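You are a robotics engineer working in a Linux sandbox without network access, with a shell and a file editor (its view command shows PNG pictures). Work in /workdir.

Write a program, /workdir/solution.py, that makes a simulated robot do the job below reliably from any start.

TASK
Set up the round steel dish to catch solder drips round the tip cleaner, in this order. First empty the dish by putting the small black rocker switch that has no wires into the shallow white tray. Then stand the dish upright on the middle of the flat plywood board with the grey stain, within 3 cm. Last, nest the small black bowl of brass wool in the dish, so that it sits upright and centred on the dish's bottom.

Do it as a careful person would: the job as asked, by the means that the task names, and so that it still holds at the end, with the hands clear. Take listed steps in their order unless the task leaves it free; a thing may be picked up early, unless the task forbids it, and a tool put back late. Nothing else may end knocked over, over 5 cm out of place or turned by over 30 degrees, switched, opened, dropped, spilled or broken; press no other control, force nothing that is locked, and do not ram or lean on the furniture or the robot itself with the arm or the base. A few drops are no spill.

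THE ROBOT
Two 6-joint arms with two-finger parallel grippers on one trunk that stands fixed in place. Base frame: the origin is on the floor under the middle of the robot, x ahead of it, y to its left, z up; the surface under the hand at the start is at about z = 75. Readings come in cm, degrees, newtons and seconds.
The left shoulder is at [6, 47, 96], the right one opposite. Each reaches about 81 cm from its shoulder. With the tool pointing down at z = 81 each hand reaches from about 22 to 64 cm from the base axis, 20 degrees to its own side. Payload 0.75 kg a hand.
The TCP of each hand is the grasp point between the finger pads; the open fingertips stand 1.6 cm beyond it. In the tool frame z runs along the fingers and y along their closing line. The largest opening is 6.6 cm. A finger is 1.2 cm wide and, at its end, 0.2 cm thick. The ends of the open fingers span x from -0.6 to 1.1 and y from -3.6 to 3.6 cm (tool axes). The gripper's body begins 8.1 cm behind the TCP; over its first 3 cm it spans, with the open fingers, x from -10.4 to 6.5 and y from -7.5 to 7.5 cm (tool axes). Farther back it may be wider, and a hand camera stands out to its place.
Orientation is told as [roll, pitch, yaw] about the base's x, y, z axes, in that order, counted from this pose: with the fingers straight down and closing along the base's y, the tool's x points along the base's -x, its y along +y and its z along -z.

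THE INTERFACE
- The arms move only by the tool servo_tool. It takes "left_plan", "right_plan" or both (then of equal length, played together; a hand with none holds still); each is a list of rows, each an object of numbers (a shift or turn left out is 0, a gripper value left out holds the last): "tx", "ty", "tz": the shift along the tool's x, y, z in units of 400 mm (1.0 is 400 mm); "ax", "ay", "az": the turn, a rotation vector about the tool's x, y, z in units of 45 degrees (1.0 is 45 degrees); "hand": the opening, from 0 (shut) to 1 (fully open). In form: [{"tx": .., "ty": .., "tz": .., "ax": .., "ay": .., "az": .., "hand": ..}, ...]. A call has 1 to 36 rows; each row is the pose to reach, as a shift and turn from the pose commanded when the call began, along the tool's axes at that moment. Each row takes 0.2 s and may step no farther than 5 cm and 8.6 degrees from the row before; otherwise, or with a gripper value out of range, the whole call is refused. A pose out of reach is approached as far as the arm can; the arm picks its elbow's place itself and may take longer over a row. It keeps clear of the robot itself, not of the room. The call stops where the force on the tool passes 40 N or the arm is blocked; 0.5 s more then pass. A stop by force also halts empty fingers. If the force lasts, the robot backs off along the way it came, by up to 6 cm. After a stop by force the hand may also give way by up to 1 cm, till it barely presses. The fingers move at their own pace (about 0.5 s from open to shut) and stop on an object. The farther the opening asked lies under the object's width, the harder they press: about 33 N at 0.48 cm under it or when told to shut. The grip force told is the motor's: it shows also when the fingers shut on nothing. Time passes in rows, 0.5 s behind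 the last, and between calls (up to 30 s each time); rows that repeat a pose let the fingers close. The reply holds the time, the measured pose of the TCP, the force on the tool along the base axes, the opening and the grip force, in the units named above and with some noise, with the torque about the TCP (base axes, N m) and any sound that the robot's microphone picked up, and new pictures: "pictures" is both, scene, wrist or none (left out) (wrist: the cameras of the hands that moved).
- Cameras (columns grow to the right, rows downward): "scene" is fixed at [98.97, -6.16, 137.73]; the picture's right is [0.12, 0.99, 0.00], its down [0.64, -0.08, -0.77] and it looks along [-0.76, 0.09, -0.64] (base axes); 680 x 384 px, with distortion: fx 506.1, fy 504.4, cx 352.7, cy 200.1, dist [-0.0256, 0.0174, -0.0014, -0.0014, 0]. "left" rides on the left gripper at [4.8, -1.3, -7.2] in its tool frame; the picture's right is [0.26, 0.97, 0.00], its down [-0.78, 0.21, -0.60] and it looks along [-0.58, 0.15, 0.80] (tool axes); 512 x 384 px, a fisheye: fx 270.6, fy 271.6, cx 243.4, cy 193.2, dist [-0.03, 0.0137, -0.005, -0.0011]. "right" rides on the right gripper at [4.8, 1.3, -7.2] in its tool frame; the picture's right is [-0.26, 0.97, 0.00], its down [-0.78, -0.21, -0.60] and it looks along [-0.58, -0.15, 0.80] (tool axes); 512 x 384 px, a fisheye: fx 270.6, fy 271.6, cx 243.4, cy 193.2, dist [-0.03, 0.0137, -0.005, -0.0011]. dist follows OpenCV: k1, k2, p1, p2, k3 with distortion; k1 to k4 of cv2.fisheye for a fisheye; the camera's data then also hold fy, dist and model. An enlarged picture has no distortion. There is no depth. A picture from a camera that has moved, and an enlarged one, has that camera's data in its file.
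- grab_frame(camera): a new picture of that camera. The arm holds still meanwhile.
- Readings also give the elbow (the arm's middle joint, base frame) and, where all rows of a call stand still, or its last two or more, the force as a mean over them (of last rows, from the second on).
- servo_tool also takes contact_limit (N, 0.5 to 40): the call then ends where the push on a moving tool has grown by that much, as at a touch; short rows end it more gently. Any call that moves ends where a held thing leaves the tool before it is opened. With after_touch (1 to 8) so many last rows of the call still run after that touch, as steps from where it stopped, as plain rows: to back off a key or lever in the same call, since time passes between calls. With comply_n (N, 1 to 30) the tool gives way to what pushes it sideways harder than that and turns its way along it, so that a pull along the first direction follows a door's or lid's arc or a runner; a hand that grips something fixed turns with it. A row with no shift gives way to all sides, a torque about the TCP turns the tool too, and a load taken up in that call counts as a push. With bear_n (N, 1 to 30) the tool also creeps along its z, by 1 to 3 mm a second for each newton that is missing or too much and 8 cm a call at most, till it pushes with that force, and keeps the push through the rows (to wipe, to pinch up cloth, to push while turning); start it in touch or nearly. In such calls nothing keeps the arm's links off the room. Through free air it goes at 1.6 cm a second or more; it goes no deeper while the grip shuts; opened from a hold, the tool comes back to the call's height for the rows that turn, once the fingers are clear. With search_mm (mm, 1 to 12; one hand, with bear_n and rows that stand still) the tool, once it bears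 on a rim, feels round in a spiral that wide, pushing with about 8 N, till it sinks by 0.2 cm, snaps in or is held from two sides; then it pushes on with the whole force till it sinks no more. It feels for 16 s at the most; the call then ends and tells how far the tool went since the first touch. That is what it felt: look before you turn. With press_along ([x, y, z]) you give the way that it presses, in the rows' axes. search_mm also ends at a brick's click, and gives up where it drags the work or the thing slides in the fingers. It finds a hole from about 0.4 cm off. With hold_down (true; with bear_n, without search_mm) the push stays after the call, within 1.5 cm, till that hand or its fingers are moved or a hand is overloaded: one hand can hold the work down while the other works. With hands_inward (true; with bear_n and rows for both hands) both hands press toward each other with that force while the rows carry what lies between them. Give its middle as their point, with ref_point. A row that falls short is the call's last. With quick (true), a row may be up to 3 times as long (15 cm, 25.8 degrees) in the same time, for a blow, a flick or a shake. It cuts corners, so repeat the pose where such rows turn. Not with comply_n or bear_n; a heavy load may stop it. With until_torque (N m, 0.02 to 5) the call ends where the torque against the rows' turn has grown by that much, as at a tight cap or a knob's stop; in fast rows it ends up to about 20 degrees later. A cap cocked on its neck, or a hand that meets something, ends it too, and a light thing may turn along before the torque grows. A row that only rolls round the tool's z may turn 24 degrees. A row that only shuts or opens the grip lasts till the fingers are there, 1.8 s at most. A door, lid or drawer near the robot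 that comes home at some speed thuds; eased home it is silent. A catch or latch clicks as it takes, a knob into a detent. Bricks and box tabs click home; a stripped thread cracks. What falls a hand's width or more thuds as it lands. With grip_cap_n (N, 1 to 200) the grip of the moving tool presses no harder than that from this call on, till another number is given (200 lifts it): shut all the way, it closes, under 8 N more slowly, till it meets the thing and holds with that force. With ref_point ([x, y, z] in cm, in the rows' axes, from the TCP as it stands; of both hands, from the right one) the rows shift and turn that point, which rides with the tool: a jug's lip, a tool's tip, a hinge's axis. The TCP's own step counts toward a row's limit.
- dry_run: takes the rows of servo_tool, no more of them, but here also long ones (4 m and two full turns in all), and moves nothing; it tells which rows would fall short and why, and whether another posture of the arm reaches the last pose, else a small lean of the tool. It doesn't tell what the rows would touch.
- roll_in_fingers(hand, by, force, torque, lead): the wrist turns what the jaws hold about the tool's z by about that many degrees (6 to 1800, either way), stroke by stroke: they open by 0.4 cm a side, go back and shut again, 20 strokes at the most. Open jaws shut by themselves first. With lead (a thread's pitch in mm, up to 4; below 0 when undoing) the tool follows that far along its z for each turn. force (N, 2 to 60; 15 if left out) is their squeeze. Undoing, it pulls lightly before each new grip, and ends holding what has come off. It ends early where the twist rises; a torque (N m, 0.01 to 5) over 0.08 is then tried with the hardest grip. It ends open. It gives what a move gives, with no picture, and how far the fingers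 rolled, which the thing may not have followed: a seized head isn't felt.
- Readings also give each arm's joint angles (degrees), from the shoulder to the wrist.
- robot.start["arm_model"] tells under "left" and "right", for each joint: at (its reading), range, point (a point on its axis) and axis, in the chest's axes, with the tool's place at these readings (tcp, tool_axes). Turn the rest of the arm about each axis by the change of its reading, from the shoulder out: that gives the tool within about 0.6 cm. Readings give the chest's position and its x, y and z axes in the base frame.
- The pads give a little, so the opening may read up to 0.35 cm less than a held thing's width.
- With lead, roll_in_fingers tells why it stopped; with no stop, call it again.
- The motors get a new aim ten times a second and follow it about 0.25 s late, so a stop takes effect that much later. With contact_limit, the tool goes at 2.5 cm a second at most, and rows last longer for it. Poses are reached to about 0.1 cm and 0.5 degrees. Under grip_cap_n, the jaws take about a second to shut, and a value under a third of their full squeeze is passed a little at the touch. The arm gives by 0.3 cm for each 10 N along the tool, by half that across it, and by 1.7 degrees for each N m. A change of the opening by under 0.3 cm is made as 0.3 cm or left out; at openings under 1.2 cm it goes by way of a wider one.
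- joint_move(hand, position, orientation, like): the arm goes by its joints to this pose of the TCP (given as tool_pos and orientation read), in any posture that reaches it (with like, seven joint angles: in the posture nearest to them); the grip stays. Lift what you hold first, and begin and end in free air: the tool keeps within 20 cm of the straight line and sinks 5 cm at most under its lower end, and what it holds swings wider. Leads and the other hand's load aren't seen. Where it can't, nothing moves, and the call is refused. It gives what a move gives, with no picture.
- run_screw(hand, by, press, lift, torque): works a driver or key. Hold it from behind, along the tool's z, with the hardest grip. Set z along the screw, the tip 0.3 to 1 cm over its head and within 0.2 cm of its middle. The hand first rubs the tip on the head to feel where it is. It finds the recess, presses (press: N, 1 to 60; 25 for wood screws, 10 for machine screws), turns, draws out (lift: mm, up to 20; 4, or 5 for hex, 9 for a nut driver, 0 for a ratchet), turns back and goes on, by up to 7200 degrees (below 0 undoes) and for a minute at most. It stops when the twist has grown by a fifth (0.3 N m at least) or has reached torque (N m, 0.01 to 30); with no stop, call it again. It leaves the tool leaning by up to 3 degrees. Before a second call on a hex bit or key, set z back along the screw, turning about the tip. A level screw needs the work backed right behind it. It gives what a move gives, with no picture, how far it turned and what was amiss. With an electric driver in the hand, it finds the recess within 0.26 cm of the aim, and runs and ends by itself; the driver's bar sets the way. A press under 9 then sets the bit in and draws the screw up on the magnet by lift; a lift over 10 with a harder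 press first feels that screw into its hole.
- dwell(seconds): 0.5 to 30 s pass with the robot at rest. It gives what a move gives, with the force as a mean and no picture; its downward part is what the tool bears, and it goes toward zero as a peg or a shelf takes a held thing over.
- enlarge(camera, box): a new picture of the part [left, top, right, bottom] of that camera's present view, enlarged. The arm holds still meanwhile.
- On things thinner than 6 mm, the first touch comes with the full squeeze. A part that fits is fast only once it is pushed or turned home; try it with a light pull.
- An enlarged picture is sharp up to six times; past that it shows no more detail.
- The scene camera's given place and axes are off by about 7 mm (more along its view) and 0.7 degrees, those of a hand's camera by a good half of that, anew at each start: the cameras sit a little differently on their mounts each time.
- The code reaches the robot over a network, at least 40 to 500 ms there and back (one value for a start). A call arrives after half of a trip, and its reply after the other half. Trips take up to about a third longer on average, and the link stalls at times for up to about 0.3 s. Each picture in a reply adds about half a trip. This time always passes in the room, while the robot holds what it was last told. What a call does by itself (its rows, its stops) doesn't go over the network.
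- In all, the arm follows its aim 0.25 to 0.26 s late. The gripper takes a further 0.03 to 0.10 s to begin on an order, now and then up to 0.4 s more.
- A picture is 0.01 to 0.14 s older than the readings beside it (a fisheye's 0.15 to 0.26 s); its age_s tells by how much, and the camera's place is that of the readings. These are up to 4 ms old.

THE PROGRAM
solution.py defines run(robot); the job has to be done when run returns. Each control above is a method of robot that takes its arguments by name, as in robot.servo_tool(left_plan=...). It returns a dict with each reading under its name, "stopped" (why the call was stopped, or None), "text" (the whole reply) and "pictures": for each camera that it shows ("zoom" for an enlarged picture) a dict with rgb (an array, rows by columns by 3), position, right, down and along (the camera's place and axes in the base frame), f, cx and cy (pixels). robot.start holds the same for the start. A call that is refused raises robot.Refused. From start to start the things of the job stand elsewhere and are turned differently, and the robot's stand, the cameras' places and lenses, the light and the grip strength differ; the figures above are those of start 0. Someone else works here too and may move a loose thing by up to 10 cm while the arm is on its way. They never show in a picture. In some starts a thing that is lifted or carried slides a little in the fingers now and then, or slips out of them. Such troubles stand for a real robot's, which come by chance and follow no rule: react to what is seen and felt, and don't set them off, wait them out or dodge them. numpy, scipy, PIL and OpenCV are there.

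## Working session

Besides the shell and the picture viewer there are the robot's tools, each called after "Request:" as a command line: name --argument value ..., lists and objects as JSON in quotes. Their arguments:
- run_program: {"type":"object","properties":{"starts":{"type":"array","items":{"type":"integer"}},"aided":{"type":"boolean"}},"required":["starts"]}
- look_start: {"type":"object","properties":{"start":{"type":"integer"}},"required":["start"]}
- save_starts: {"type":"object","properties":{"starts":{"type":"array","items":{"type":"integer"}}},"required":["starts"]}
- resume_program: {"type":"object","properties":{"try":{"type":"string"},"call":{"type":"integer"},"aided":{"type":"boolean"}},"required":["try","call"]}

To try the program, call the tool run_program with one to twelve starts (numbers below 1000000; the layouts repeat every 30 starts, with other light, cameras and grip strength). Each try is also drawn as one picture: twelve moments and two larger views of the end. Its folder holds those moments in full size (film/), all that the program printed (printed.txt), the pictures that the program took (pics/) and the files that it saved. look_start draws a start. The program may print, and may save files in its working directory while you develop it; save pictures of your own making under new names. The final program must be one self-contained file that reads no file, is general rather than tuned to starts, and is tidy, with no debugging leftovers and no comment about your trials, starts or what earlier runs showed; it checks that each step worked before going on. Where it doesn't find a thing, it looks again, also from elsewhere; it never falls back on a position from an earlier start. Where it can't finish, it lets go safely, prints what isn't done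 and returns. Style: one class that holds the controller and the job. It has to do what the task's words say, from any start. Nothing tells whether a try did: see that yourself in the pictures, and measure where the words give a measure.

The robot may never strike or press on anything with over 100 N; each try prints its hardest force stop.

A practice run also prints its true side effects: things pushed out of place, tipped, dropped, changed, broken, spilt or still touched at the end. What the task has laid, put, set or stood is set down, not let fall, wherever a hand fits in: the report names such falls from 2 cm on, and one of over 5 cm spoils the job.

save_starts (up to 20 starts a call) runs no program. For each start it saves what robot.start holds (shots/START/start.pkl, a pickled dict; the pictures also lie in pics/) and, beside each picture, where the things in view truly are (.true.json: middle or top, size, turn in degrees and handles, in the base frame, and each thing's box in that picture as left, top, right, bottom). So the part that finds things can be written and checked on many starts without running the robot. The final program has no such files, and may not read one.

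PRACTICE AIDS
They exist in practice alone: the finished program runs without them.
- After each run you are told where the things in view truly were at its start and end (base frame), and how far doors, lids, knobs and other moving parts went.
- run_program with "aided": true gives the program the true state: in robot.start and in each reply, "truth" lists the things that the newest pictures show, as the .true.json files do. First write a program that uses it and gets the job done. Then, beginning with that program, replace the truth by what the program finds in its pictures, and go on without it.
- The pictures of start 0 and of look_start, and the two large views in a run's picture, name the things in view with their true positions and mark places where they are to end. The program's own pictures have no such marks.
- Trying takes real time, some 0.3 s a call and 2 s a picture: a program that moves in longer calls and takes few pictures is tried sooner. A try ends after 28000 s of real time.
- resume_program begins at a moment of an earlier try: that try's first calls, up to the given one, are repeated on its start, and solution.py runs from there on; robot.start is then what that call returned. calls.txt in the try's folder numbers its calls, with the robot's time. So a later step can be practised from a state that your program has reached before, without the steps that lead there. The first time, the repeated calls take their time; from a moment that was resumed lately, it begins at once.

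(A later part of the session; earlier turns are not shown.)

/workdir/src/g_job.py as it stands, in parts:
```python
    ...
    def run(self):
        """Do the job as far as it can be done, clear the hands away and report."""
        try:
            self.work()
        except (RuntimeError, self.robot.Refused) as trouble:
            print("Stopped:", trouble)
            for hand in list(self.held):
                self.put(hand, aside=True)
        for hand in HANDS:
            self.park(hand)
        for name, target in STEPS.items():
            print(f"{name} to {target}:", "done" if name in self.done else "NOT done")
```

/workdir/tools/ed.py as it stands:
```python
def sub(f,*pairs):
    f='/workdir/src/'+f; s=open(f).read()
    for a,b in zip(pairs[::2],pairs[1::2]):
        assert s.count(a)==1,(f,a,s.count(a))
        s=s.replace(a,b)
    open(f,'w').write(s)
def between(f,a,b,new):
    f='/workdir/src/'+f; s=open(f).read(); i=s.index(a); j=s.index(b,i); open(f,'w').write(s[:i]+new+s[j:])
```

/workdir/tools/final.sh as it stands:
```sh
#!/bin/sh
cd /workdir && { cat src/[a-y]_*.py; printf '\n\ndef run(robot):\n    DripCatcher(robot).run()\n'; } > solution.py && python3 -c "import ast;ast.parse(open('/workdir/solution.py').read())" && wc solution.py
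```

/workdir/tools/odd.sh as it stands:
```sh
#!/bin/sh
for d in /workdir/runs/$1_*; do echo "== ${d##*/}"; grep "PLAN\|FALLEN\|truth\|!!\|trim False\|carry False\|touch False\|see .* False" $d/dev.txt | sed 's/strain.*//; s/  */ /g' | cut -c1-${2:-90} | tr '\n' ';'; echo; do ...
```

Request:
run_program --starts '[98,99,100,101,102,103,104,105,106,107,108,109]' --aided true

```text
start 98: the program ran to its end; ended at 217 s after 129 calls; force stops 0; side effects: none; picture: runs/038_start98/film.png
truly, at the start (base frame, cm): spare rocker switch middle [53.0, 5.0, 76.5], turned -90.0 degrees; sleeve tray top [39.1, 18.5, 75.4], turned 38.0 degrees; steel dish middle [53.0, 5.0, 77.0], turned -90.0 degrees; plywood offcut middle [34.8, -6.8, 75.9], turned -74.0 degrees; brass wool tip cleaner middle [53.6, -7.7, 76.4], turned 40.0 degrees; sleeve tray middle [39.1, 18.5, 75.8], turned 38.0 degrees; spare switch rocker middle [53.0, 5.0, 77.6], turned to -8.0 degrees (shut -8.0, open 8.0); wooden stick middle [31.0, 36.0, 75.2], turned -76.0 degrees; sponge middle [66.0, -14.0, 76.6]; wax tin middle [66.0, -3.0, 76.0], turned -90.0 degrees; tape measure middle [66.0, 8.0, 78.3], turned -80.0 degrees
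truly, at the end (base frame, cm): spare rocker switch middle [38.7, 18.6, 76.5], turned -78.0 degrees; sleeve tray top [39.1, 18.5, 75.4], turned 38.0 degrees; steel dish middle [34.9, -7.0, 78.8], turned -135.0 degrees; plywood offcut middle [34.8, -6.8, 75.9], turned -74.0 degrees; brass wool tip cleaner middle [35.0, -6.9, 78.6], turned 47.0 degrees; wooden stick middle [31.0, 36.0, 75.2], turned -76.0 degrees; spare switch rocker middle [38.7, 18.6, 77.6], turned to -8.0 degrees (shut -8.0, open 8.0); sleeve tray middle [39.1, 18.5, 75.8], turned 38.0 degrees; pliers handle middle [36.8, 49.0, 75.5], turned to 41.0 degrees (shut 0.0, open 44.0); flat-nose pliers middle [37.4, 55.1, 75.6], turned -90.0 degrees; wired switch rocker middle [24.2, 62.1, 76.5], turned to -8.0 degrees (shut -8.0, open 8.0); soldering iron rest middle [55.0, 42.9, 77.7], turned -86.0 degrees; wired rocker switch middle [24.8, 62.8, 75.9], turned -36.0 degrees; hinged desk lid middle [45.0, -53.0, 72.9], turned to -0.0 degrees (shut 0.0, open 80.0)
truly, parts that move: spare switch rocker turns from -8 (shut) to 8 (open) degrees: -8 at the start, -8 to -8 on the way, -8 at the end; pliers handle turns from 0 (shut) to 44 (open) degrees: 41 at the start, 41 to 41 on the way, 41 at the end; wired switch rocker turns from -8 (shut) to 8 (open) degrees: -8 at the start, -8 to -8 on the way, -8 at the end; hinged desk lid turns from 0 (shut) to 80 (open) degrees: -0 at the start, -0 to -0 on the way, -0 at the end; lid stay tube turns from -5 (shut) to 60 (open) degrees: -0.1 at the start, -0.1 to -0.1 on the way, -0.1 at the end
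switch to tray: done
dish to board: done
bowl to dish: done
TRUE dish-board 0.22 bowl-dish 0.14 switch-tray 0.41 tilts [0, 0, 0] calls 129 pics 47

start 99: the program ran to its end; ended at 235 s after 144 calls; force stops 0; side effects: none; picture: runs/038_start99/film.png
truly, at the start (base frame, cm): spare rocker switch middle [58.0, 5.0, 76.5], turned -90.0 degrees; sleeve tray top [43.3, 18.7, 75.4], turned -62.0 degrees; steel dish middle [58.0, 5.0, 77.0], turned -90.0 degrees; plywood offcut middle [38.7, -9.0, 75.9], turned 114.0 degrees; brass wool tip cleaner middle [57.8, -17.5, 76.4], turned 2.0 degrees; sleeve tray middle [43.3, 18.7, 75.8], turned -62.0 degrees; wooden stick middle [36.0, 36.0, 75.2], turned -76.0 degrees; spare switch rocker middle [58.0, 5.0, 77.6], turned to -8.0 degrees (shut -8.0, open 8.0); sponge middle [71.0, -14.0, 76.6]; pliers handle middle [41.8, 49.0, 75.5], turned to 41.0 degrees (shut 0.0, open 44.0); soldering iron rest middle [60.0, 42.9, 77.7], turned -86.0 degrees; tape measure middle [71.0, 8.0, 78.3], turned -80.0 degrees; wax tin middle [71.0, -3.0, 76.0], turned -90.0 degrees; light bar middle [70.5, 34.5, 75.5], turned -90.0 degrees; flat-nose pliers middle [42.4, 55.1, 75.6], turned -90.0 degrees
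truly, at the end (base frame, cm): spare rocker switch middle [43.4, 18.9, 76.5], turned 173.0 degrees; sleeve tray top [43.3, 18.6, 75.4], turned -62.0 degrees; steel dish middle [38.3, -9.0, 78.8], turned -101.0 degrees; plywood offcut middle [38.7, -9.0, 75.9], turned 114.0 degrees; brass wool tip cleaner middle [38.4, -8.8, 78.6], turned 15.0 degrees; wooden stick middle [36.0, 36.0, 75.2], turned -76.0 degrees; spare switch rocker middle [43.4, 18.9, 77.6], turned to -8.0 degrees (shut -8.0, open 8.0); sleeve tray middle [43.3, 18.6, 75.8], turned -62.0 degrees; pliers handle middle [41.8, 49.0, 75.5], turned to 41.0 degrees (shut 0.0, open 44.0); flat-nose pliers middle [42.4, 55.1, 75.6], turned -90.0 degrees; wired rocker switch middle [29.8, 62.8, 75.9], turned -36.0 degrees; hinged desk lid middle [50.0, -53.0, 72.9], turned to -0.0 degrees (shut 0.0, open 80.0); soldering iron rest middle [60.0, 42.9, 77.7], turned -86.0 degrees
truly, parts that move: spare switch rocker turns from -8 (shut) to 8 (open) degrees: -8 at the start, -8 to -8 on the way, -8 at the end; pliers handle turns from 0 (shut) to 44 (open) degrees: 41 at the start, 41 to 41 on the way, 41 at the end; wired switch rocker turns from -8 (shut) to 8 (open) degrees: -8 at the start, -8 to -8 on the way, -8 at the end; hinged desk lid turns from 0 (shut) to 80 (open) degrees: -0 at the start, -0 to -0 on the way, -0 at the end; lid stay tube turns from -5 (shut) to 60 (open) degrees: -0.1 at the start, -0.1 to -0.1 on the way, -0.1 at the end
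switch to tray: done
dish to board: done
bowl to dish: done
TRUE dish-board 0.40 bowl-dish 0.22 switch-tray 0.32 tilts [0, 0, 0] calls 144 pics 47

start 100: the program ran to its end; ended at 240 s after 137 calls; force stops 0; side effects: none; picture: runs/038_start100/film.png
truly, at the start (base frame, cm): spare rocker switch middle [53.0, 10.0, 76.5], turned -90.0 degrees; sleeve tray top [29.8, 27.3, 75.4], turned 91.0 degrees; steel dish middle [53.0, 10.0, 77.0], turned -90.0 degrees; plywood offcut middle [32.7, -5.8, 75.9], turned -73.0 degrees; brass wool tip cleaner middle [48.7, -3.1, 76.4], turned 168.0 degrees; sleeve tray middle [29.8, 27.3, 75.8], turned 91.0 degrees; spare switch rocker middle [53.0, 10.0, 77.6], turned to -8.0 degrees (shut -8.0, open 8.0); wooden stick middle [31.0, 41.0, 75.2], turned -76.0 degrees; tape measure middle [66.0, 13.0, 78.3], turned -80.0 degrees; sponge middle [66.0, -9.0, 76.6]; soldering iron rest middle [55.0, 47.9, 77.7], turned -86.0 degrees; light bar middle [65.5, 39.5, 75.5], turned -90.0 degrees; wax tin middle [66.0, 2.0, 76.0], turned -90.0 degrees; pliers handle middle [36.8, 54.0, 75.5], turned to 41.0 degrees (shut 0.0, open 44.0)
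truly, at the end (base frame, cm): spare rocker switch middle [29.7, 27.7, 76.5], turned -126.0 degrees; sleeve tray top [29.8, 27.3, 75.4], turned 91.0 degrees; steel dish middle [32.6, -6.6, 78.8], turned -113.0 degrees; plywood offcut middle [32.7, -5.8, 75.9], turned -73.0 degrees; brass wool tip cleaner middle [32.7, -6.4, 78.6], turned 168.0 degrees; spare switch rocker middle [29.8, 27.7, 77.6], turned to -8.0 degrees (shut -8.0, open 8.0); sleeve tray middle [29.8, 27.3, 75.8], turned 91.0 degrees; wooden stick middle [31.0, 41.0, 75.2], turned -76.0 degrees; pliers handle middle [36.8, 54.0, 75.5], turned to 41.0 degrees (shut 0.0, open 44.0); hinged desk lid middle [45.0, -48.0, 72.9], turned to -0.0 degrees (shut 0.0, open 80.0); flat-nose pliers middle [37.4, 60.1, 75.6], turned -90.0 degrees; soldering iron rest middle [55.0, 47.9, 77.7], turned -86.0 degrees; wired switch rocker middle [24.2, 67.1, 76.5], turned to -8.0 degrees (shut -8.0, open 8.0)
truly, parts that move: spare switch rocker turns from -8 (shut) to 8 (open) degrees: -8 at the start, -8 to -8 on the way, -8 at the end; pliers handle turns from 0 (shut) to 44 (open) degrees: 41 at the start, 41 to 41 on the way, 41 at the end; wired switch rocker turns from -8 (shut) to 8 (open) degrees: -8 at the start, -8 to -8 on the way, -8 at the end; hinged desk lid turns from 0 (shut) to 80 (open) degrees: -0 at the start, -0 to -0 on the way, -0 at the end
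switch to tray: done
dish to board: done
bowl to dish: done
TRUE dish-board 0.81 bowl-dish 0.22 switch-tray 0.41 tilts [0, 0, 0] calls 137 pics 48

start 101: the program ran to its end; ended at 266 s after 152 calls; force stops 0; side effects: none; picture: runs/038_start101/film.png
truly, at the start (base frame, cm): spare rocker switch middle [53.0, 0.0, 76.5], turned -90.0 degrees; sleeve tray top [38.0, 16.1, 75.4], turned 66.0 degrees; steel dish middle [53.0, 0.0, 77.0], turned -90.0 degrees; plywood offcut middle [32.8, -11.2, 75.9], turned 93.0 degrees; brass wool tip cleaner middle [47.9, -23.2, 76.4], turned -74.0 degrees; sleeve tray middle [38.0, 16.1, 75.8], turned 66.0 degrees; wooden stick middle [31.0, 31.0, 75.2], turned -76.0 degrees; spare switch rocker middle [53.0, 0.0, 77.6], turned to -8.0 degrees (shut -8.0, open 8.0); pliers handle middle [36.8, 44.0, 75.5], turned to 41.0 degrees (shut 0.0, open 44.0); soldering iron rest middle [55.0, 37.9, 77.7], turned -86.0 degrees; tape measure middle [66.0, 3.0, 78.3], turned -80.0 degrees
truly, at the end (base frame, cm): spare rocker switch middle [37.9, 16.2, 76.5], turned -174.0 degrees; sleeve tray top [38.0, 16.1, 75.4], turned 66.0 degrees; steel dish middle [32.8, -11.2, 78.8], turned -120.0 degrees; plywood offcut middle [32.8, -11.2, 75.9], turned 93.0 degrees; brass wool tip cleaner middle [33.0, -11.1, 78.6], turned -58.0 degrees; wooden stick middle [31.0, 31.0, 75.2], turned -76.0 degrees; spare switch rocker middle [37.9, 16.2, 77.6], turned to -8.0 degrees (shut -8.0, open 8.0); pliers handle middle [36.8, 44.0, 75.5], turned to 41.0 degrees (shut 0.0, open 44.0); sleeve tray middle [38.0, 16.1, 75.8], turned 66.0 degrees; flat-nose pliers middle [37.4, 50.1, 75.6], turned -90.0 degrees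; wired rocker switch middle [24.8, 57.8, 75.9], turned -36.0 degrees; soldering iron rest middle [55.0, 37.9, 77.7], turned -86.0 degrees; hinged desk lid middle [45.0, -58.0, 72.9], turned to -0.0 degrees (shut 0.0, open 80.0)
truly, parts that move: spare switch rocker turns from -8 (shut) to 8 (open) degrees: -8 at the start, -8 to -8 on the way, -8 at the end; pliers handle turns from 0 (shut) to 44 (open) degrees: 41 at the start, 41 to 41 on the way, 41 at the end; wired switch rocker turns from -8 (shut) to 8 (open) degrees: -8 at the start, -8 to -8 on the way, -8 at the end; hinged desk lid turns from 0 (shut) to 80 (open) degrees: -0 at the start, -0 to -0 on the way, -0 at the end; lid stay tube turns from -5 (shut) to 60 (open) degrees: -0.1 at the start, -0.1 to -0.1 on the way, -0.1 at the end
switch to tray: done
dish to board: done
bowl to dish: done
TRUE dish-board 0.00 bowl-dish 0.22 switch-tray 0.14 tilts [0, 0, 0] calls 152 pics 53

start 102: the program ran to its end; ended at 615 s after 337 calls; force stops 0; side effects: none; picture: runs/038_start102/film.png
truly, at the start (base frame, cm): spare rocker switch middle [53.0, 5.0, 76.5], turned -90.0 degrees; sleeve tray top [35.6, 13.5, 75.4], turned 130.0 degrees; steel dish middle [53.0, 5.0, 77.0], turned -90.0 degrees; plywood offcut middle [36.9, -13.1, 75.9], turned -13.0 degrees; brass wool tip cleaner middle [55.1, -10.1, 76.4], turned -28.0 degrees; sleeve tray middle [35.6, 13.5, 75.8], turned 130.0 degrees; spare switch rocker middle [53.0, 5.0, 77.6], turned to -8.0 degrees (shut -8.0, open 8.0); wooden stick middle [31.0, 36.0, 75.2], turned -76.0 degrees; tape measure middle [66.0, 8.0, 78.3], turned -80.0 degrees; soldering iron rest middle [55.0, 42.9, 77.7], turned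 -86.0 degrees; light bar middle [65.5, 34.5, 75.5], turned -90.0 degrees; pliers handle middle [36.8, 49.0, 75.5], turned to 41.0 degrees (shut 0.0, open 44.0); wax tin middle [66.0, -3.0, 76.0], turned -90.0 degrees; flat-nose pliers middle [37.4, 55.1, 75.6], turned -90.0 degrees
truly, at the end (base frame, cm): spare rocker switch middle [35.2, 13.7, 76.5], turned -102.0 degrees; sleeve tray top [35.6, 13.5, 75.4], turned 130.0 degrees; steel dish middle [36.3, -13.2, 78.8], turned -89.0 degrees; plywood offcut middle [36.9, -13.1, 75.9], turned -13.0 degrees; brass wool tip cleaner middle [36.3, -13.0, 78.6], turned -107.0 degrees; wooden stick middle [31.0, 36.0, 75.2], turned -76.0 degrees; spare switch rocker middle [35.3, 13.7, 77.6], turned to -8.0 degrees (shut -8.0, open 8.0); sleeve tray middle [35.6, 13.5, 75.8], turned 130.0 degrees; pliers handle middle [36.8, 49.0, 75.5], turned to 41.0 degrees (shut 0.0, open 44.0); flat-nose pliers middle [37.4, 55.1, 75.6], turned -90.0 degrees; soldering iron rest middle [55.0, 42.9, 77.7], turned -86.0 degrees; hinged desk lid middle [45.0, -53.0, 72.9], turned to -0.0 degrees (shut 0.0, open 80.0); wired rocker switch middle [24.8, 62.8, 75.9], turned -36.0 degrees
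truly, parts that move: spare switch rocker turns from -8 (shut) to 8 (open) degrees: -8 at the start, -8 to -8 on the way, -8 at the end; pliers handle turns from 0 (shut) to 44 (open) degrees: 41 at the start, 41 to 41 on the way, 41 at the end; wired switch rocker turns from -8 (shut) to 8 (open) degrees: -8 at the start, -8 to -8 on the way, -8 at the end; hinged desk lid turns from 0 (shut) to 80 (open) degrees: -0 at the start, -0 to -0 on the way, -0 at the end
   !! [117] stopped stopped in row 11 (right hand): the held thing left the tool; the commanded pose is now the measured one
   !! [144] stopped stopped in row 14 (right hand): the held thing left the tool; the commanded pose is now the measured one
   !! [172] stopped stopped in row 11 (right hand): the held thing left the tool; the commanded pose is now the measured one
   !! [284] stopped stopped in row 7 (right hand): the held thing left the tool; the commanded pose is now the measured one
switch to tray: done
dish to board: done
bowl to dish: done
TRUE dish-board 0.61 bowl-dish 0.20 switch-tray 0.45 tilts [0, 0, 0] calls 337 pics 112

start 103: the program ran to its end; ended at 251 s after 134 calls; force stops 0; side effects: none; picture: runs/038_start103/film.png
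truly, at the start (base frame, cm): spare rocker switch middle [58.0, 5.0, 76.5], turned -90.0 degrees; sleeve tray top [40.6, 18.3, 75.4], turned 3.0 degrees; steel dish middle [58.0, 5.0, 77.0], turned -90.0 degrees; plywood offcut middle [38.8, -6.9, 75.9], turned -176.0 degrees; brass wool tip cleaner middle [60.1, -9.8, 76.4], turned -156.0 degrees; sleeve tray middle [40.6, 18.3, 75.8], turned 3.0 degrees; spare switch rocker middle [58.0, 5.0, 77.6], turned to -8.0 degrees (shut -8.0, open 8.0); wooden stick middle [36.0, 36.0, 75.2], turned -76.0 degrees
truly, at the end (base frame, cm): spare rocker switch middle [41.2, 18.5, 76.5], turned 173.0 degrees; sleeve tray top [40.6, 18.3, 75.4], turned 3.0 degrees; steel dish middle [39.1, -7.1, 78.8], turned -123.0 degrees; plywood offcut middle [38.8, -6.9, 75.9], turned -176.0 degrees; brass wool tip cleaner middle [39.2, -6.8, 78.6], turned -146.0 degrees; wooden stick middle [36.0, 36.0, 75.2], turned -76.0 degrees; spare switch rocker middle [41.2, 18.5, 77.6], turned to -8.0 degrees (shut -8.0, open 8.0); sleeve tray middle [40.6, 18.3, 75.8], turned 3.0 degrees; pliers handle middle [41.8, 49.0, 75.5], turned to 41.0 degrees (shut 0.0, open 44.0); flat-nose pliers middle [42.4, 55.1, 75.6], turned -90.0 degrees; wired switch rocker middle [29.2, 62.1, 76.5], turned to -8.0 degrees (shut -8.0, open 8.0); wired rocker switch middle [29.8, 62.8, 75.9], turned -36.0 degrees; hinged desk lid middle [50.0, -53.0, 72.9], turned to -0.0 degrees (shut 0.0, open 80.0); switch wire middle [33.5, 65.6, 75.5]; lamp return wire middle [33.3, 66.1, 75.4]
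truly, parts that move: spare switch rocker turns from -8 (shut) to 8 (open) degrees: -8 at the start, -8 to -8 on the way, -8 at the end; pliers handle turns from 0 (shut) to 44 (open) degrees: 41 at the start, 41 to 41 on the way, 41 at the end; wired switch rocker turns from -8 (shut) to 8 (open) degrees: -8 at the start, -8 to -8 on the way, -8 at the end; hinged desk lid turns from 0 (shut) to 80 (open) degrees: -0 at the start, -0 to -0 on the way, -0 at the end
switch to tray: done
dish to board: done
bowl to dish: done
TRUE dish-board 0.36 bowl-dish 0.32 switch-tray 0.63 tilts [0, 0, 0] calls 134 pics 47

start 104: the program ran to its end; ended at 201 s after 125 calls; force stops 0; side effects: none; picture: runs/038_start104/film.png
truly, at the start (base frame, cm): spare rocker switch middle [53.0, 5.0, 76.5], turned -90.0 degrees; sleeve tray top [32.7, 21.2, 75.4], turned 117.0 degrees; steel dish middle [53.0, 5.0, 77.0], turned -90.0 degrees; plywood offcut middle [33.3, -2.6, 75.9], turned -62.0 degrees; brass wool tip cleaner middle [52.3, -14.2, 76.4], turned -41.0 degrees; sleeve tray middle [32.7, 21.2, 75.8], turned 117.0 degrees; spare switch rocker middle [53.0, 5.0, 77.6], turned to -8.0 degrees (shut -8.0, open 8.0); wooden stick middle [31.0, 36.0, 75.2], turned -76.0 degrees; sponge middle [66.0, -14.0, 76.6]; wax tin middle [66.0, -3.0, 76.0], turned -90.0 degrees; tape measure middle [66.0, 8.0, 78.3], turned -80.0 degrees
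truly, at the end (base frame, cm): spare rocker switch middle [32.0, 21.1, 76.5], turned -67.0 degrees; sleeve tray top [32.7, 21.2, 75.4], turned 117.0 degrees; steel dish middle [33.4, -3.3, 78.8], turned -66.0 degrees; plywood offcut middle [33.3, -2.6, 75.9], turned -62.0 degrees; brass wool tip cleaner middle [33.5, -3.1, 78.6], turned -19.0 degrees; spare switch rocker middle [32.0, 21.1, 77.6], turned to -8.0 degrees (shut -8.0, open 8.0); wooden stick middle [31.0, 36.0, 75.2], turned -76.0 degrees; sleeve tray middle [32.7, 21.2, 75.8], turned 117.0 degrees; pliers handle middle [36.8, 49.0, 75.5], turned to 41.0 degrees (shut 0.0, open 44.0); flat-nose pliers middle [37.4, 55.1, 75.6], turned -90.0 degrees; wired rocker switch middle [24.8, 62.8, 75.9], turned -36.0 degrees; soldering iron rest middle [55.0, 42.9, 77.7], turned -86.0 degrees; hinged desk lid middle [45.0, -53.0, 72.9], turned to -0.0 degrees (shut 0.0, open 80.0); switch wire middle [28.5, 65.6, 75.5]; lamp return wire middle [28.4, 66.1, 75.4]; threaded heat-shrink sleeve middle [30.9, 66.0, 75.7], turned -147.0 degrees
truly, parts that move: spare switch rocker turns from -8 (shut) to 8 (open) degrees: -8 at the start, -8 to -8 on the way, -8 at the end; pliers handle turns from 0 (shut) to 44 (open) degrees: 41 at the start, 41 to 41 on the way, 41 at the end; wired switch rocker turns from -8 (shut) to 8 (open) degrees: -8 at the start, -8 to -8 on the way, -8 at the end; hinged desk lid turns from 0 (shut) to 80 (open) degrees: -0 at the start, -0 to -0 on the way, -0 at the end
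switch to tray: done
dish to board: done
bowl to dish: done
TRUE dish-board 0.71 bowl-dish 0.22 switch-tray 0.71 tilts [0, 0, 0] calls 125 pics 47

start 105: the program ran to its end; ended at 245 s after 150 calls; force stops 0; side effects: none; picture: runs/038_start105/film.png
truly, at the start (base frame, cm): spare rocker switch middle [58.0, 10.0, 76.5], turned -90.0 degrees; sleeve tray top [43.3, 20.4, 75.4], turned 98.0 degrees; steel dish middle [58.0, 10.0, 77.0], turned -90.0 degrees; plywood offcut middle [38.3, -3.8, 75.9], turned -6.0 degrees; brass wool tip cleaner middle [58.9, -11.4, 76.4], turned 167.0 degrees; spare switch rocker middle [58.0, 10.0, 77.6], turned to -8.0 degrees (shut -8.0, open 8.0); sleeve tray middle [43.3, 20.4, 75.8], turned 98.0 degrees; sponge middle [71.0, -9.0, 76.6]
truly, at the end (base frame, cm): spare rocker switch middle [42.9, 20.5, 76.5], turned -90.0 degrees; sleeve tray top [43.3, 20.4, 75.4], turned 98.0 degrees; steel dish middle [38.0, -4.4, 78.8], turned -78.0 degrees; plywood offcut middle [38.3, -3.8, 75.9], turned -6.0 degrees; brass wool tip cleaner middle [38.1, -4.0, 78.6], turned 178.0 degrees; wooden stick middle [36.0, 41.0, 75.2], turned -76.0 degrees; spare switch rocker middle [43.0, 20.5, 77.6], turned to -8.0 degrees (shut -8.0, open 8.0); sleeve tray middle [43.3, 20.4, 75.8], turned 98.0 degrees; pliers handle middle [41.8, 54.0, 75.5], turned to 41.0 degrees (shut 0.0, open 44.0); hinged desk lid middle [50.0, -48.0, 72.9], turned to -0.0 degrees (shut 0.0, open 80.0); flat-nose pliers middle [42.4, 60.1, 75.6], turned -90.0 degrees; wired switch rocker middle [29.2, 67.1, 76.5], turned to -8.0 degrees (shut -8.0, open 8.0)
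truly, parts that move: spare switch rocker turns from -8 (shut) to 8 (open) degrees: -8 at the start, -8 to -8 on the way, -8 at the end; pliers handle turns from 0 (shut) to 44 (open) degrees: 41 at the start, 41 to 41 on the way, 41 at the end; wired switch rocker turns from -8 (shut) to 8 (open) degrees: -8 at the start, -8 to -8 on the way, -8 at the end; hinged desk lid turns from 0 (shut) to 80 (open) degrees: -0 at the start, -0 to -0 on the way, -0 at the end; lid stay tube turns from -5 (shut) to 60 (open) degrees: -0.1 at the start, -0.1 to -0.1 on the way, -0.1 at the end
   !! [140] ["right hand out of reach, approached as far as the arm can: row 1 (row 1: the arm can't take that pose from this posture; short by 0.0 cm and 3.0 degrees)"]
switch to tray: done
dish to board: done
bowl to dish: done
TRUE dish-board 0.67 bowl-dish 0.41 switch-tray 0.41 tilts [0, 0, 0] calls 150 pics 47

start 106: the program ran to its end; ended at 213 s after 123 calls; force stops 0; side effects: none; picture: runs/038_start106/film.png
truly, at the start (base frame, cm): spare rocker switch middle [53.0, 10.0, 76.5], turned -90.0 degrees; sleeve tray top [37.2, 23.8, 75.4], turned 131.0 degrees; steel dish middle [53.0, 10.0, 77.0], turned -90.0 degrees; plywood offcut middle [32.9, 6.7, 75.9], turned 174.0 degrees; brass wool tip cleaner middle [52.2, -9.2, 76.4], turned 13.0 degrees; sleeve tray middle [37.2, 23.8, 75.8], turned 131.0 degrees; spare switch rocker middle [53.0, 10.0, 77.6], turned to -8.0 degrees (shut -8.0, open 8.0); wooden stick middle [31.0, 41.0, 75.2], turned -76.0 degrees; lid stay tube middle [54.4, -19.4, 67.4], turned to -0.1 degrees (shut -5.0, open 60.0); sponge middle [66.0, -9.0, 76.6]; wax tin middle [66.0, 2.0, 76.0], turned -90.0 degrees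; tape measure middle [66.0, 13.0, 78.3], turned -80.0 degrees; soldering iron rest middle [55.0, 47.9, 77.7], turned -86.0 degrees; pliers handle middle [36.8, 54.0, 75.5], turned to 41.0 degrees (shut 0.0, open 44.0)
truly, at the end (base frame, cm): spare rocker switch middle [37.0, 23.8, 76.5], turned -91.0 degrees; sleeve tray top [37.2, 23.8, 75.4], turned 131.0 degrees; steel dish middle [32.6, 6.5, 78.8], turned -55.0 degrees; plywood offcut middle [32.9, 6.7, 75.9], turned 174.0 degrees; brass wool tip cleaner middle [32.7, 6.7, 78.6], turned 29.0 degrees; spare switch rocker middle [37.0, 23.8, 77.6], turned to -8.0 degrees (shut -8.0, open 8.0); wooden stick middle [31.0, 41.0, 75.2], turned -76.0 degrees; sleeve tray middle [37.2, 23.8, 75.8], turned 131.0 degrees; pliers handle middle [36.8, 54.0, 75.5], turned to 41.0 degrees (shut 0.0, open 44.0); hinged desk lid middle [45.0, -48.0, 72.9], turned to -0.0 degrees (shut 0.0, open 80.0); flat-nose pliers middle [37.4, 60.1, 75.6], turned -90.0 degrees; soldering iron rest middle [55.0, 47.9, 77.7], turned -86.0 degrees; wired switch rocker middle [24.2, 67.1, 76.5], turned to -8.0 degrees (shut -8.0, open 8.0)
truly, parts that move: spare switch rocker turns from -8 (shut) to 8 (open) degrees: -8 at the start, -8 to -8 on the way, -8 at the end; lid stay tube turns from -5 (shut) to 60 (open) degrees: -0.1 at the start, -0.1 to -0.1 on the way, -0.1 at the end; pliers handle turns from 0 (shut) to 44 (open) degrees: 41 at the start, 41 to 41 on the way, 41 at the end; hinged desk lid turns from 0 (shut) to 80 (open) degrees: -0 at the start, -0 to -0 on the way, -0 at the end; wired switch rocker turns from -8 (shut) to 8 (open) degrees: -8 at the start, -8 to -8 on the way, -8 at the end
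switch to tray: done
dish to board: done
bowl to dish: done
TRUE dish-board 0.36 bowl-dish 0.22 switch-tray 0.20 tilts [0, 0, 0] calls 123 pics 47

start 107: the program ran to its end; ended at 209 s after 136 calls; force stops 0; side effects: none; picture: runs/038_start107/film.png
truly, at the start (base frame, cm): spare rocker switch middle [53.0, 10.0, 76.5], turned -90.0 degrees; sleeve tray top [40.8, 20.7, 75.4], turned 94.0 degrees; steel dish middle [53.0, 10.0, 77.0], turned -90.0 degrees; plywood offcut middle [35.1, -9.8, 75.9], turned -175.0 degrees; brass wool tip cleaner middle [52.4, -7.3, 76.4], turned -101.0 degrees; sleeve tray middle [40.8, 20.7, 75.8], turned 94.0 degrees; spare switch rocker middle [53.0, 10.0, 77.6], turned to -8.0 degrees (shut -8.0, open 8.0); wooden stick middle [31.0, 41.0, 75.2], turned -76.0 degrees; lid stay tube middle [54.4, -19.4, 67.4], turned to -0.1 degrees (shut -5.0, open 60.0); sponge middle [66.0, -9.0, 76.6]; wax tin middle [66.0, 2.0, 76.0], turned -90.0 degrees
truly, at the end (base frame, cm): spare rocker switch middle [40.1, 21.0, 76.5], turned -91.0 degrees; sleeve tray top [40.8, 20.7, 75.4], turned 94.0 degrees; steel dish middle [34.8, -10.0, 78.8], turned -106.0 degrees; plywood offcut middle [35.1, -9.8, 75.9], turned -175.0 degrees; brass wool tip cleaner middle [35.0, -9.7, 78.6], turned -99.0 degrees; wooden stick middle [31.0, 41.0, 75.2], turned -76.0 degrees; spare switch rocker middle [40.1, 21.0, 77.6], turned to -8.0 degrees (shut -8.0, open 8.0); sleeve tray middle [40.8, 20.7, 75.8], turned 94.0 degrees; pliers handle middle [36.8, 54.0, 75.5], turned to 41.0 degrees (shut 0.0, open 44.0); hinged desk lid middle [45.0, -48.0, 72.9], turned to -0.0 degrees (shut 0.0, open 80.0); flat-nose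 pliers middle [37.4, 60.1, 75.6], turned -90.0 degrees; soldering iron rest middle [55.0, 48.0, 77.7], turned -86.0 degrees; wired switch rocker middle [24.2, 67.1, 76.5], turned to -8.0 degrees (shut -8.0, open 8.0); wired rocker switch middle [24.8, 67.8, 75.9], turned -36.0 degrees
truly, parts that move: spare switch rocker turns from -8 (shut) to 8 (open) degrees: -8 at the start, -8 to -8 on the way, -8 at the end; lid stay tube turns from -5 (shut) to 60 (open) degrees: -0.1 at the start, -0.1 to -0.1 on the way, -0.1 at the end; pliers handle turns from 0 (shut) to 44 (open) degrees: 41 at the start, 41 to 41 on the way, 41 at the end; hinged desk lid turns from 0 (shut) to 80 (open) degrees: -0 at the start, -0 to -0 on the way, -0 at the end; wired switch rocker turns from -8 (shut) to 8 (open) degrees: -8 at the start, -8 to -8 on the way, -8 at the end
switch to tray: done
dish to board: done
bowl to dish: done
TRUE dish-board 0.36 bowl-dish 0.36 switch-tray 0.76 tilts [0, 0, 0] calls 136 pics 47

start 108: the program ran to its end; ended at 290 s after 174 calls; force stops 0; side effects: none; picture: runs/038_start108/film.png
truly, at the start (base frame, cm): spare rocker switch middle [53.0, 5.0, 76.5], turned -90.0 degrees; sleeve tray top [30.0, 15.4, 75.4], turned 119.0 degrees; steel dish middle [53.0, 5.0, 77.0], turned -90.0 degrees; plywood offcut middle [35.3, -9.9, 75.9], turned -76.0 degrees; brass wool tip cleaner middle [55.4, -16.2, 76.4], turned -102.0 degrees; sleeve tray middle [30.0, 15.4, 75.8], turned 119.0 degrees; spare switch rocker middle [53.0, 5.0, 77.6], turned to -8.0 degrees (shut -8.0, open 8.0); wooden stick middle [31.0, 36.0, 75.2], turned -76.0 degrees; sponge middle [66.0, -14.0, 76.6]; tape measure middle [66.0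, 8.0, 78.3], turned -80.0 degrees; wax tin middle [66.0, -3.0, 76.0], turned -90.0 degrees; pliers handle middle [36.8, 49.0, 75.5], turned to 41.0 degrees (shut 0.0, open 44.0)
truly, at the end (base frame, cm): spare rocker switch middle [29.4, 15.7, 76.5], turned -90.0 degrees; sleeve tray top [29.9, 15.5, 75.4], turned 119.0 degrees; steel dish middle [35.3, -10.0, 78.8], turned -109.0 degrees; plywood offcut middle [35.3, -9.9, 75.9], turned -76.0 degrees; brass wool tip cleaner middle [35.3, -10.0, 78.6], turned -86.0 degrees; wooden stick middle [31.0, 36.0, 75.2], turned -76.0 degrees; spare switch rocker middle [29.4, 15.7, 77.6], turned to -8.0 degrees (shut -8.0, open 8.0); sleeve tray middle [29.9, 15.5, 75.8], turned 119.0 degrees; pliers handle middle [36.8, 49.0, 75.5], turned to 41.0 degrees (shut 0.0, open 44.0); flat-nose pliers middle [37.4, 55.1, 75.6], turned -90.0 degrees; soldering iron rest middle [55.0, 43.0, 77.7], turned -86.0 degrees; wired rocker switch middle [24.8, 62.8, 75.9], turned -36.0 degrees; hinged desk lid middle [45.0, -53.0, 72.9], turned to -0.0 degrees (shut 0.0, open 80.0)
truly, parts that move: spare switch rocker turns from -8 (shut) to 8 (open) degrees: -8 at the start, -8 to -8 on the way, -8 at the end; pliers handle turns from 0 (shut) to 44 (open) degrees: 41 at the start, 41 to 41 on the way, 41 at the end; wired switch rocker turns from -8 (shut) to 8 (open) degrees: -8 at the start, -8 to -8 on the way, -8 at the end; hinged desk lid turns from 0 (shut) to 80 (open) degrees: -0 at the start, -0 to -0 on the way, -0 at the end; lid stay tube turns from -5 (shut) to 60 (open) degrees: -0.1 at the start, -0.1 to -0.1 on the way, -0.1 at the end
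switch to tray: done
dish to board: done
bowl to dish: done
TRUE dish-board 0.10 bowl-dish 0.00 switch-tray 0.54 tilts [0, 0, 0] calls 174 pics 55

start 109: the program ran to its end; ended at 330 s after 193 calls; force stops 0; side effects: none; picture: runs/038_start109/film.png
truly, at the start (base frame, cm): spare rocker switch middle [53.0, -5.0, 76.5], turned -90.0 degrees; sleeve tray top [41.1, 14.1, 75.4], turned -9.0 degrees; steel dish middle [53.0, -5.0, 77.0], turned -90.0 degrees; plywood offcut middle [32.6, -11.5, 75.9], turned -109.0 degrees; brass wool tip cleaner middle [53.9, -20.3, 76.4], turned 154.0 degrees; sleeve tray middle [41.1, 14.1, 75.8], turned -9.0 degrees; spare switch rocker middle [53.0, -5.0, 77.6], turned to -8.0 degrees (shut -8.0, open 8.0); wooden stick middle [31.0, 26.0, 75.2], turned -76.0 degrees; sponge middle [66.0, -24.0, 76.6]; tape measure middle [66.0, -2.0, 78.3], turned -80.0 degrees; lid stay tube middle [54.4, -34.4, 67.4], turned to -0.1 degrees (shut -5.0, open 60.0); pliers handle middle [36.8, 39.0, 75.5], turned to 41.0 degrees (shut 0.0, open 44.0); soldering iron rest middle [55.0, 33.0, 77.7], turned -86.0 degrees; wax tin middle [66.0, -13.0, 76.0], turned -90.0 degrees; light bar middle [65.5, 24.5, 75.5], turned -90.0 degrees; flat-nose pliers middle [37.4, 45.1, 75.6], turned -90.0 degrees
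truly, at the end (base frame, cm): spare rocker switch middle [41.0, 14.2, 76.5], turned -77.0 degrees; sleeve tray top [41.1, 14.1, 75.4], turned -9.0 degrees; steel dish middle [32.6, -11.2, 78.8], turned -175.0 degrees; plywood offcut middle [32.6, -11.5, 75.9], turned -109.0 degrees; brass wool tip cleaner middle [32.8, -11.1, 78.6], turned 177.0 degrees; wooden stick middle [31.0, 26.0, 75.2], turned -76.0 degrees; pliers handle middle [36.8, 39.0, 75.5], turned to 41.0 degrees (shut 0.0, open 44.0); flat-nose pliers middle [37.4, 45.1, 75.6], turned -90.0 degrees; spare switch rocker middle [41.0, 14.2, 77.6], turned to -8.0 degrees (shut -8.0, open 8.0); sleeve tray middle [41.1, 14.1, 75.8], turned -9.0 degrees; wired rocker switch middle [24.8, 52.8, 75.9], turned -36.0 degrees; switch wire middle [28.5, 55.6, 75.5]; lamp return wire middle [28.3, 56.1, 75.4]; threaded heat-shrink sleeve middle [30.9, 56.1, 75.7], turned -147.0 degrees; soldering iron rest middle [55.0, 33.0, 77.7], turned -86.0 degrees; insulating tape middle [55.0, 49.0, 75.9], turned -90.0 degrees
truly, parts that move: spare switch rocker turns from -8 (shut) to 8 (open) degrees: -8 at the start, -8 to -8 on the way, -8 at the end; lid stay tube turns from -5 (shut) to 60 (open) degrees: -0.1 at the start, -0.1 to -0.1 on the way, -0.1 at the end; pliers handle turns from 0 (shut) to 44 (open) degrees: 41 at the start, 41 to 41 on the way, 41 at the end; wired switch rocker turns from -8 (shut) to 8 (open) degrees: -8 at the start, -8 to -8 on the way, -8 at the end
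   !! [148] stopped stopped in row 7 (right hand): the held thing left the tool; the commanded pose is now the measured one
switch to tray: done
dish to board: done
bowl to dish: done
TRUE dish-board 0.30 bowl-dish 0.22 switch-tray 0.14 tilts [0, 0, 0] calls 193 pics 66
```

```bash
cd /workdir && awk '/PLAN bowl/{p=1} p' runs/038_start102/dev.txt | grep "PLAN\|FALLEN\|truth\|!!\|False\|carry\|hold\|grip .* 0 \|touch\|DONE" | sed 's/  */ /g; s/q \[[^]]*\]//' | cut -c1-135; for s in 101 108 109; do echo "== $s"; grep "PLAN\|FALLEN\|!!\|trim False\|carry False\|touch False\|see .* False" runs/038_start$s/dev.txt | sed 's/strain.*//; s/  */ /g' | cut -c1-55 | tr '\n' ';'; echo; done
```

```text
 [96|33] PLAN bowl right q 0 lean 16 strain 0.3 gap 1.50 0.9s
 [113|37] grip right 0 20 -> 6.1 19.7
 [114|37] carry True [ 55.39 -10.24 78.26] err [-0.02 0.12 2.08 0.31 -0.15 0.63]  F [17.9, 14.6, -8.9] w 6.1
 [115|38] hold bowl 1.00/0.72 slid [-0.08 0.04 -0.06 0.01 -0. -0. ] tilt 0.2 off [0.23 0.02 0.2 ] true tilt 0
 [119|39] carry False [ 37.37 -12.97 80.48] err [10.53 1.58 4.81 0.25 -0.17 -7.16]  F [0.7, 1.9, -0.1] w 6.59
 ## truth bowl [55.1, -10.1, 78.5] -> [50.4, -10.7, 77.6] tilt 26
 [127|43] FALLEN True [ 50.44 -10.82 75.88] tilt 26 [ 0.42 -0.09] off [ 0.64 -0.24 -0.46] true tilt 26 6.0s
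 [127|43] PLAN bowl right q 0 lean 19 strain 0.3 gap 1.47 0.9s
 [139|47] grip right 0 20 -> 5.99 18.6
 [140|47] carry True [ 51.56 -10.76 79.7 ] err [-0.27 -0.2 1.7 -0.55 0.61 -0.03]  F [1.1, 1.0, -9.4] w 5.99
 [141|48] hold bowl 1.00/0.72 slid [ 0.04 0.08 -0.01 0.01 0.06 -0.05] tilt 25.6 off [0.19 0.06 0.23] true tilt 26
 [146|49] carry False [ 37.28 -13.08 80.88] err [ 2.81 0.56 5.12 0.65 6.06 -2.96]  F [2.1, 3.3, 0.8] w 6.59
 ## truth dish [37.0, -13.0, 78.8] -> [36.5, -13.2, 78.8] tilt 0
 ## truth bowl [50.3, -10.7, 79.3] -> [42.9, -4.1, 77.3] tilt 20
 [154|53] FALLEN True [43.05 -4.5 75.86] tilt 20 [0.06 0.34] off [ 0.23 0.08 -0.13] true tilt 20 4.8s
 [154|53] PLAN bowl right q 0 lean 11 strain 0.5 gap 1.13 1.5s
 [167|57] grip right 0 20 -> 6.18 17.7
 [168|57] carry True [43.51 -3.4 78.83] err [-0.2 -0.21 2.25 -0.81 0.6 -0.03]  F [0.3, 0.7, -8.8] w 6.18
 [169|58] hold bowl 0.60/0.72 0.58/0.74 0.69/0.75 0.57/0.90 0.48/0.75 0.66/0.81 0.54/0.94 0.65/0.75 0.57/0.81 0.61/0.89 slid [ 0.1 0.21
 [174|59] carry False [ 37.58 -12.95 80.72] err [ 1.03 1.63 4.88 -3.86 2.53 -0.32]  F [-2.0, -0.8, 0.4] w 6.59
 ## truth bowl [42.6, -4.2, 79.7] -> [47.8, 0.0, 76.4] tilt 180
 [182|63] FALLEN True [48.61 -0.46 78.65] tilt 179 [ 0.01 -0.01] off [ 0.83 -0.48 0.85] true tilt 180 4.4s
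 [182|63] PLAN bowl left q 2 lean 29 strain 0.0 gap 2.04 1.6s
 [199|67] grip left 0 20 -> 6.03 18.7
 [200|67] carry True [48.15 0.15 78.07] err [-0.04 0.09 1.7 0.35 0.35 0.13]  F [1.8, -2.8, -10.8] w 6.03
 [201|68] hold bowl slid [0. 0. 0. 0. 0. 0.] tilt 178.3 off [0.31 0.11 0.28] true tilt 180
 [205|69] carry True [41.65 1.12 78.78] err [ 0.33 -0.31 3.4 -0.32 -0.75 0.02]  F [17.1, -15.0, -8.9] w 6.03
 [206|70] hold bowl slid [0. 0. 0. 0. 0. 0.] tilt 104.1 off [ 0.24 -0.11 0.65] true tilt 106
 [213|71] touch True 0.71(4) 0.71(9) 0.71(11) err [ 0.03 -0.08 0.71 -0.36 -0. 0.24]  F [-10.7, 9.4, 11.1] w 6.03
 ## truth bowl [41.1, -0.2, 81.0] -> [41.3, 0.6, 78.1] tilt 88
 [217|72] see left bowl False 0.00/1.00 0.00/1.00 0.00/1.00
 [225|76] FALLEN True [42.33 1.82 77.93] tilt 87 [-0.51 -0.86] off [ 0.31 0.02 -0.11] true tilt 88 4.0s
 [225|76] PLAN bowl left q 1 lean 11 strain 0.0 gap 3.24 1.0s
 [239|80] grip left 0 20 -> 2.55 17.2
 [240|80] carry True [41.43 0.92 80.77] err [-0.06 0.09 2.28 0.5 0.53 -0.03]  F [2.0, -2.2, -8.6] w 2.55
 [241|81] hold bowl slid [0. 0. 0. 0. 0. 0.] tilt 87.6 off [ 0.18 0.19 -0.06] true tilt 85
 [243|82] carry True [42.46 1.82 79.42] err [-0.08 -0.13 3.99 -0.31 -0.18 0.05]  F [-16.8, 10.8, 3.1] w 2.41
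 [244|83] hold bowl slid [0. 0. 0. 0. 0. 0.] tilt 34.8 off [-0.08 -0.04 -0.04] true tilt 26
 [248|83] touch True 0.85(5) 0.36(5) 0.16(5) -0.22(4) err [ 0.03 0. -0.22 0.11 -0.4 -0.11]  F [-5.8, 3.3, 4.2] w 2.41
 ## truth bowl [41.0, -0.1, 81.9] -> [41.3, 0.9, 76.4] tilt 0
 [260|88] FALLEN True [41.81 0.72 75.37] tilt 0 [ 0. -0.] off [ 0.51 -0.18 0.37] true tilt 0 5.2s
 [260|88] PLAN bowl right q 0 lean 12 strain 0.1 gap 1.87 1.1s
 [280|92] grip right 0 20 -> 6.07 18.1
 [281|92] carry True [41.5 0.94 78.2 ] err [-0.19 -0.22 1.64 -0.67 0.76 0.11]  F [0.6, 1.1, -10.4] w 6.07
 [282|93] hold bowl 1.00/0.72 slid [-0.1 0.07 -0.07 0.77 -0.43 -0.37] tilt 0.8 off [ 0.27 -0.01 0.18] true tilt 1
 [287|94] carry False [ 36.9 -12.64 80.95] err [ 4.08 12.85 4.19 -0.83 -0.28 4.59]  F [15.6, 21.8, -4.3] w 6.55
 ## truth bowl [41.0, 0.7, 78.0] -> [41.1, 0.9, 76.4] tilt 0
 [296|98] FALLEN True [41.12 1.04 75.25] tilt 0 [ 0. -0.] off [0.02 0.14 0.25] true tilt 0 4.2s
 [296|98] PLAN bowl right q 0 lean 12 strain 0.1 gap 1.75 1.0s
 [312|102] grip right 0 20 -> 6.07 19.6
 [313|102] carry True [41.49 1.05 78.06] err [-0.11 -0.12 1.91 -0.45 0.41 0.1 ]  F [3.3, 5.5, -9.6] w 6.07
 [314|103] hold bowl 1.00/0.72 slid [ 0.02 -0.08 0.02 0.85 0. -0.41] tilt 0.9 off [ 0.22 -0.03 0.16] true tilt 0
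 [317|104] carry True [ 36.94 -12.62 80.78] err [ 0.01 0.23 4.86 0.36 -0.11 0.1 ]  F [10.2, 12.5, -6.7] w 5.99
 [318|105] hold bowl 0.94/0.72 slid [ 0.04 -0.03 -0.03 0.76 -0.28 -0.37] tilt 0.9 off [ 0.24 -0.06 0.17] true tilt 1
 [326|105] touch True 0.86(5) 0.48(4) 0.20(5) 0.15(9) 0.07(9) 0.01(10) -0.21(14) err [ 0.05 0.06 -0.21 0.42 -0.18 -0.4 ]  F [4.1, 2.8, 
 ## truth dish [36.6, -13.1, 78.8] -> [36.3, -13.2, 78.8] tilt 0
 ## truth bowl [36.6, -12.4, 84.0] -> [36.3, -13.0, 78.6] tilt 0
 [330|106] DONE bowl [0.02 0.13 0.57]
== 101
 [29|12] PLAN switch left q 0 lean 28 ; [59|22] PLAN dish left q 0 lean 16 ; [91|33] PLAN bowl right q 0 lean 0 ; [110|39] FALLEN True [ 48.83 -17.09 75.19] tilt 0 [-0.; [110|39] PLAN bowl right q 0 lean 0 ;
== 108
 [29|12] PLAN switch left q 0 lean 16 ; [63|22] PLAN dish left q 0 lean 14 ; [104|33] PLAN bowl right q 0 lean 8 ; [122|36] trim False 6 err [-0.24 -0.18 -0.71 -0.36 0.9; [132|41] FALLEN True [ 55.75 -15.73 75.07] tilt 0 [0. ; [132|41] PLAN bowl right q 0 lean 8 ;
== 109
 [29|12] PLAN switch right q 0 lean 20 ; [63|23] PLAN switch left q 0 lean 8 ; [95|33] PLAN dish right q 0 lean 11 ; [129|44] PLAN bowl right q 0 lean 4 ; [151|48] carry False [ 53.58 -20.05 78.09] err [-0.52 ; [159|52] FALLEN True [ 53.32 -20.62 75.01] tilt 0 [ 0.; [159|52] PLAN bowl right q 0 lean 4 ;
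```

```bash
cd /workdir/tools && python3 - <<'EOF'
from ed import *
sub('g_job.py','except (RuntimeError, self.robot.Refused) as trouble:','except (RuntimeError, ValueError, self.robot.Refused) as trouble:')
EOF
cd .. && sh tools/final.sh && grep -n "open(\|truth\|pickle\|import\|print(" solution.py; tail -42 solution.py; md5sum solution.py
```

```text
 1200  7771 63627 solution.py
9:from itertools import cycle, product
10:from types import SimpleNamespace
12:import cv2
13:import numpy as np
14:from scipy.optimize import least_squares, lsq_linear
15:from scipy.spatial.transform import Rotation
501:    def footprint(thing):
514:        thing, (points, outward) = THINGS[name], self.footprint(THINGS[name])
533:        points, outward = self.footprint(thing)
569:        points, outward = self.footprint(thing)
587:        thing, (ring, outward) = THINGS["bowl"], self.footprint(THINGS["bowl"])
628:        points = filled(0.6 * self.footprint(MOUTH)[0][::9]) + (eye[2] > 0) * (MOUTH.top - 0.3) * UP
642:            pixels = self.project(view, apply(pose, share * self.footprint(thing)[0] + thing.top * UP))
1190:            print("Stopped:", trouble)
1196:            print(f"{name} to {target}:", "done" if name in self.done else "NOT done")
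        self.release(hand)
        self.check(hand, name)

    # -------------------------------------------------------------- the job

    def work(self):
        """Take the first step that isn't done, till a last look round finds all of them done."""
        self.get_bearings()
        name = None
        for _ in range(20):
            last, name = name, next((name for name in STEPS if name not in self.done), None)
            if name is None:
                for hand in HANDS:
                    self.park(hand)
                for name in THINGS:
                    self.find(name)
                if self.done == set(STEPS):
                    return
            else:
                self.find(STEPS[name])
                self.find(name, thorough=name == last)
                hand = self.pick(name)
                if hand:
                    self.put(hand)
        raise RuntimeError("too many tries")

    def run(self):
        """Do the job as far as it can be done, clear the hands away and report."""
        try:
            self.work()
        except (RuntimeError, ValueError, self.robot.Refused) as trouble:
            print("Stopped:", trouble)
            for hand in list(self.held):
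                self.put(hand, aside=True)
        for hand in HANDS:
            self.park(hand)
        for name, target in STEPS.items():
            print(f"{name} to {target}:", "done" if name in self.done else "NOT done")


def run(robot):
    DripCatcher(robot).run()
237df5a318a5e3a7bc1c391d022a2ec3  solution.py
```

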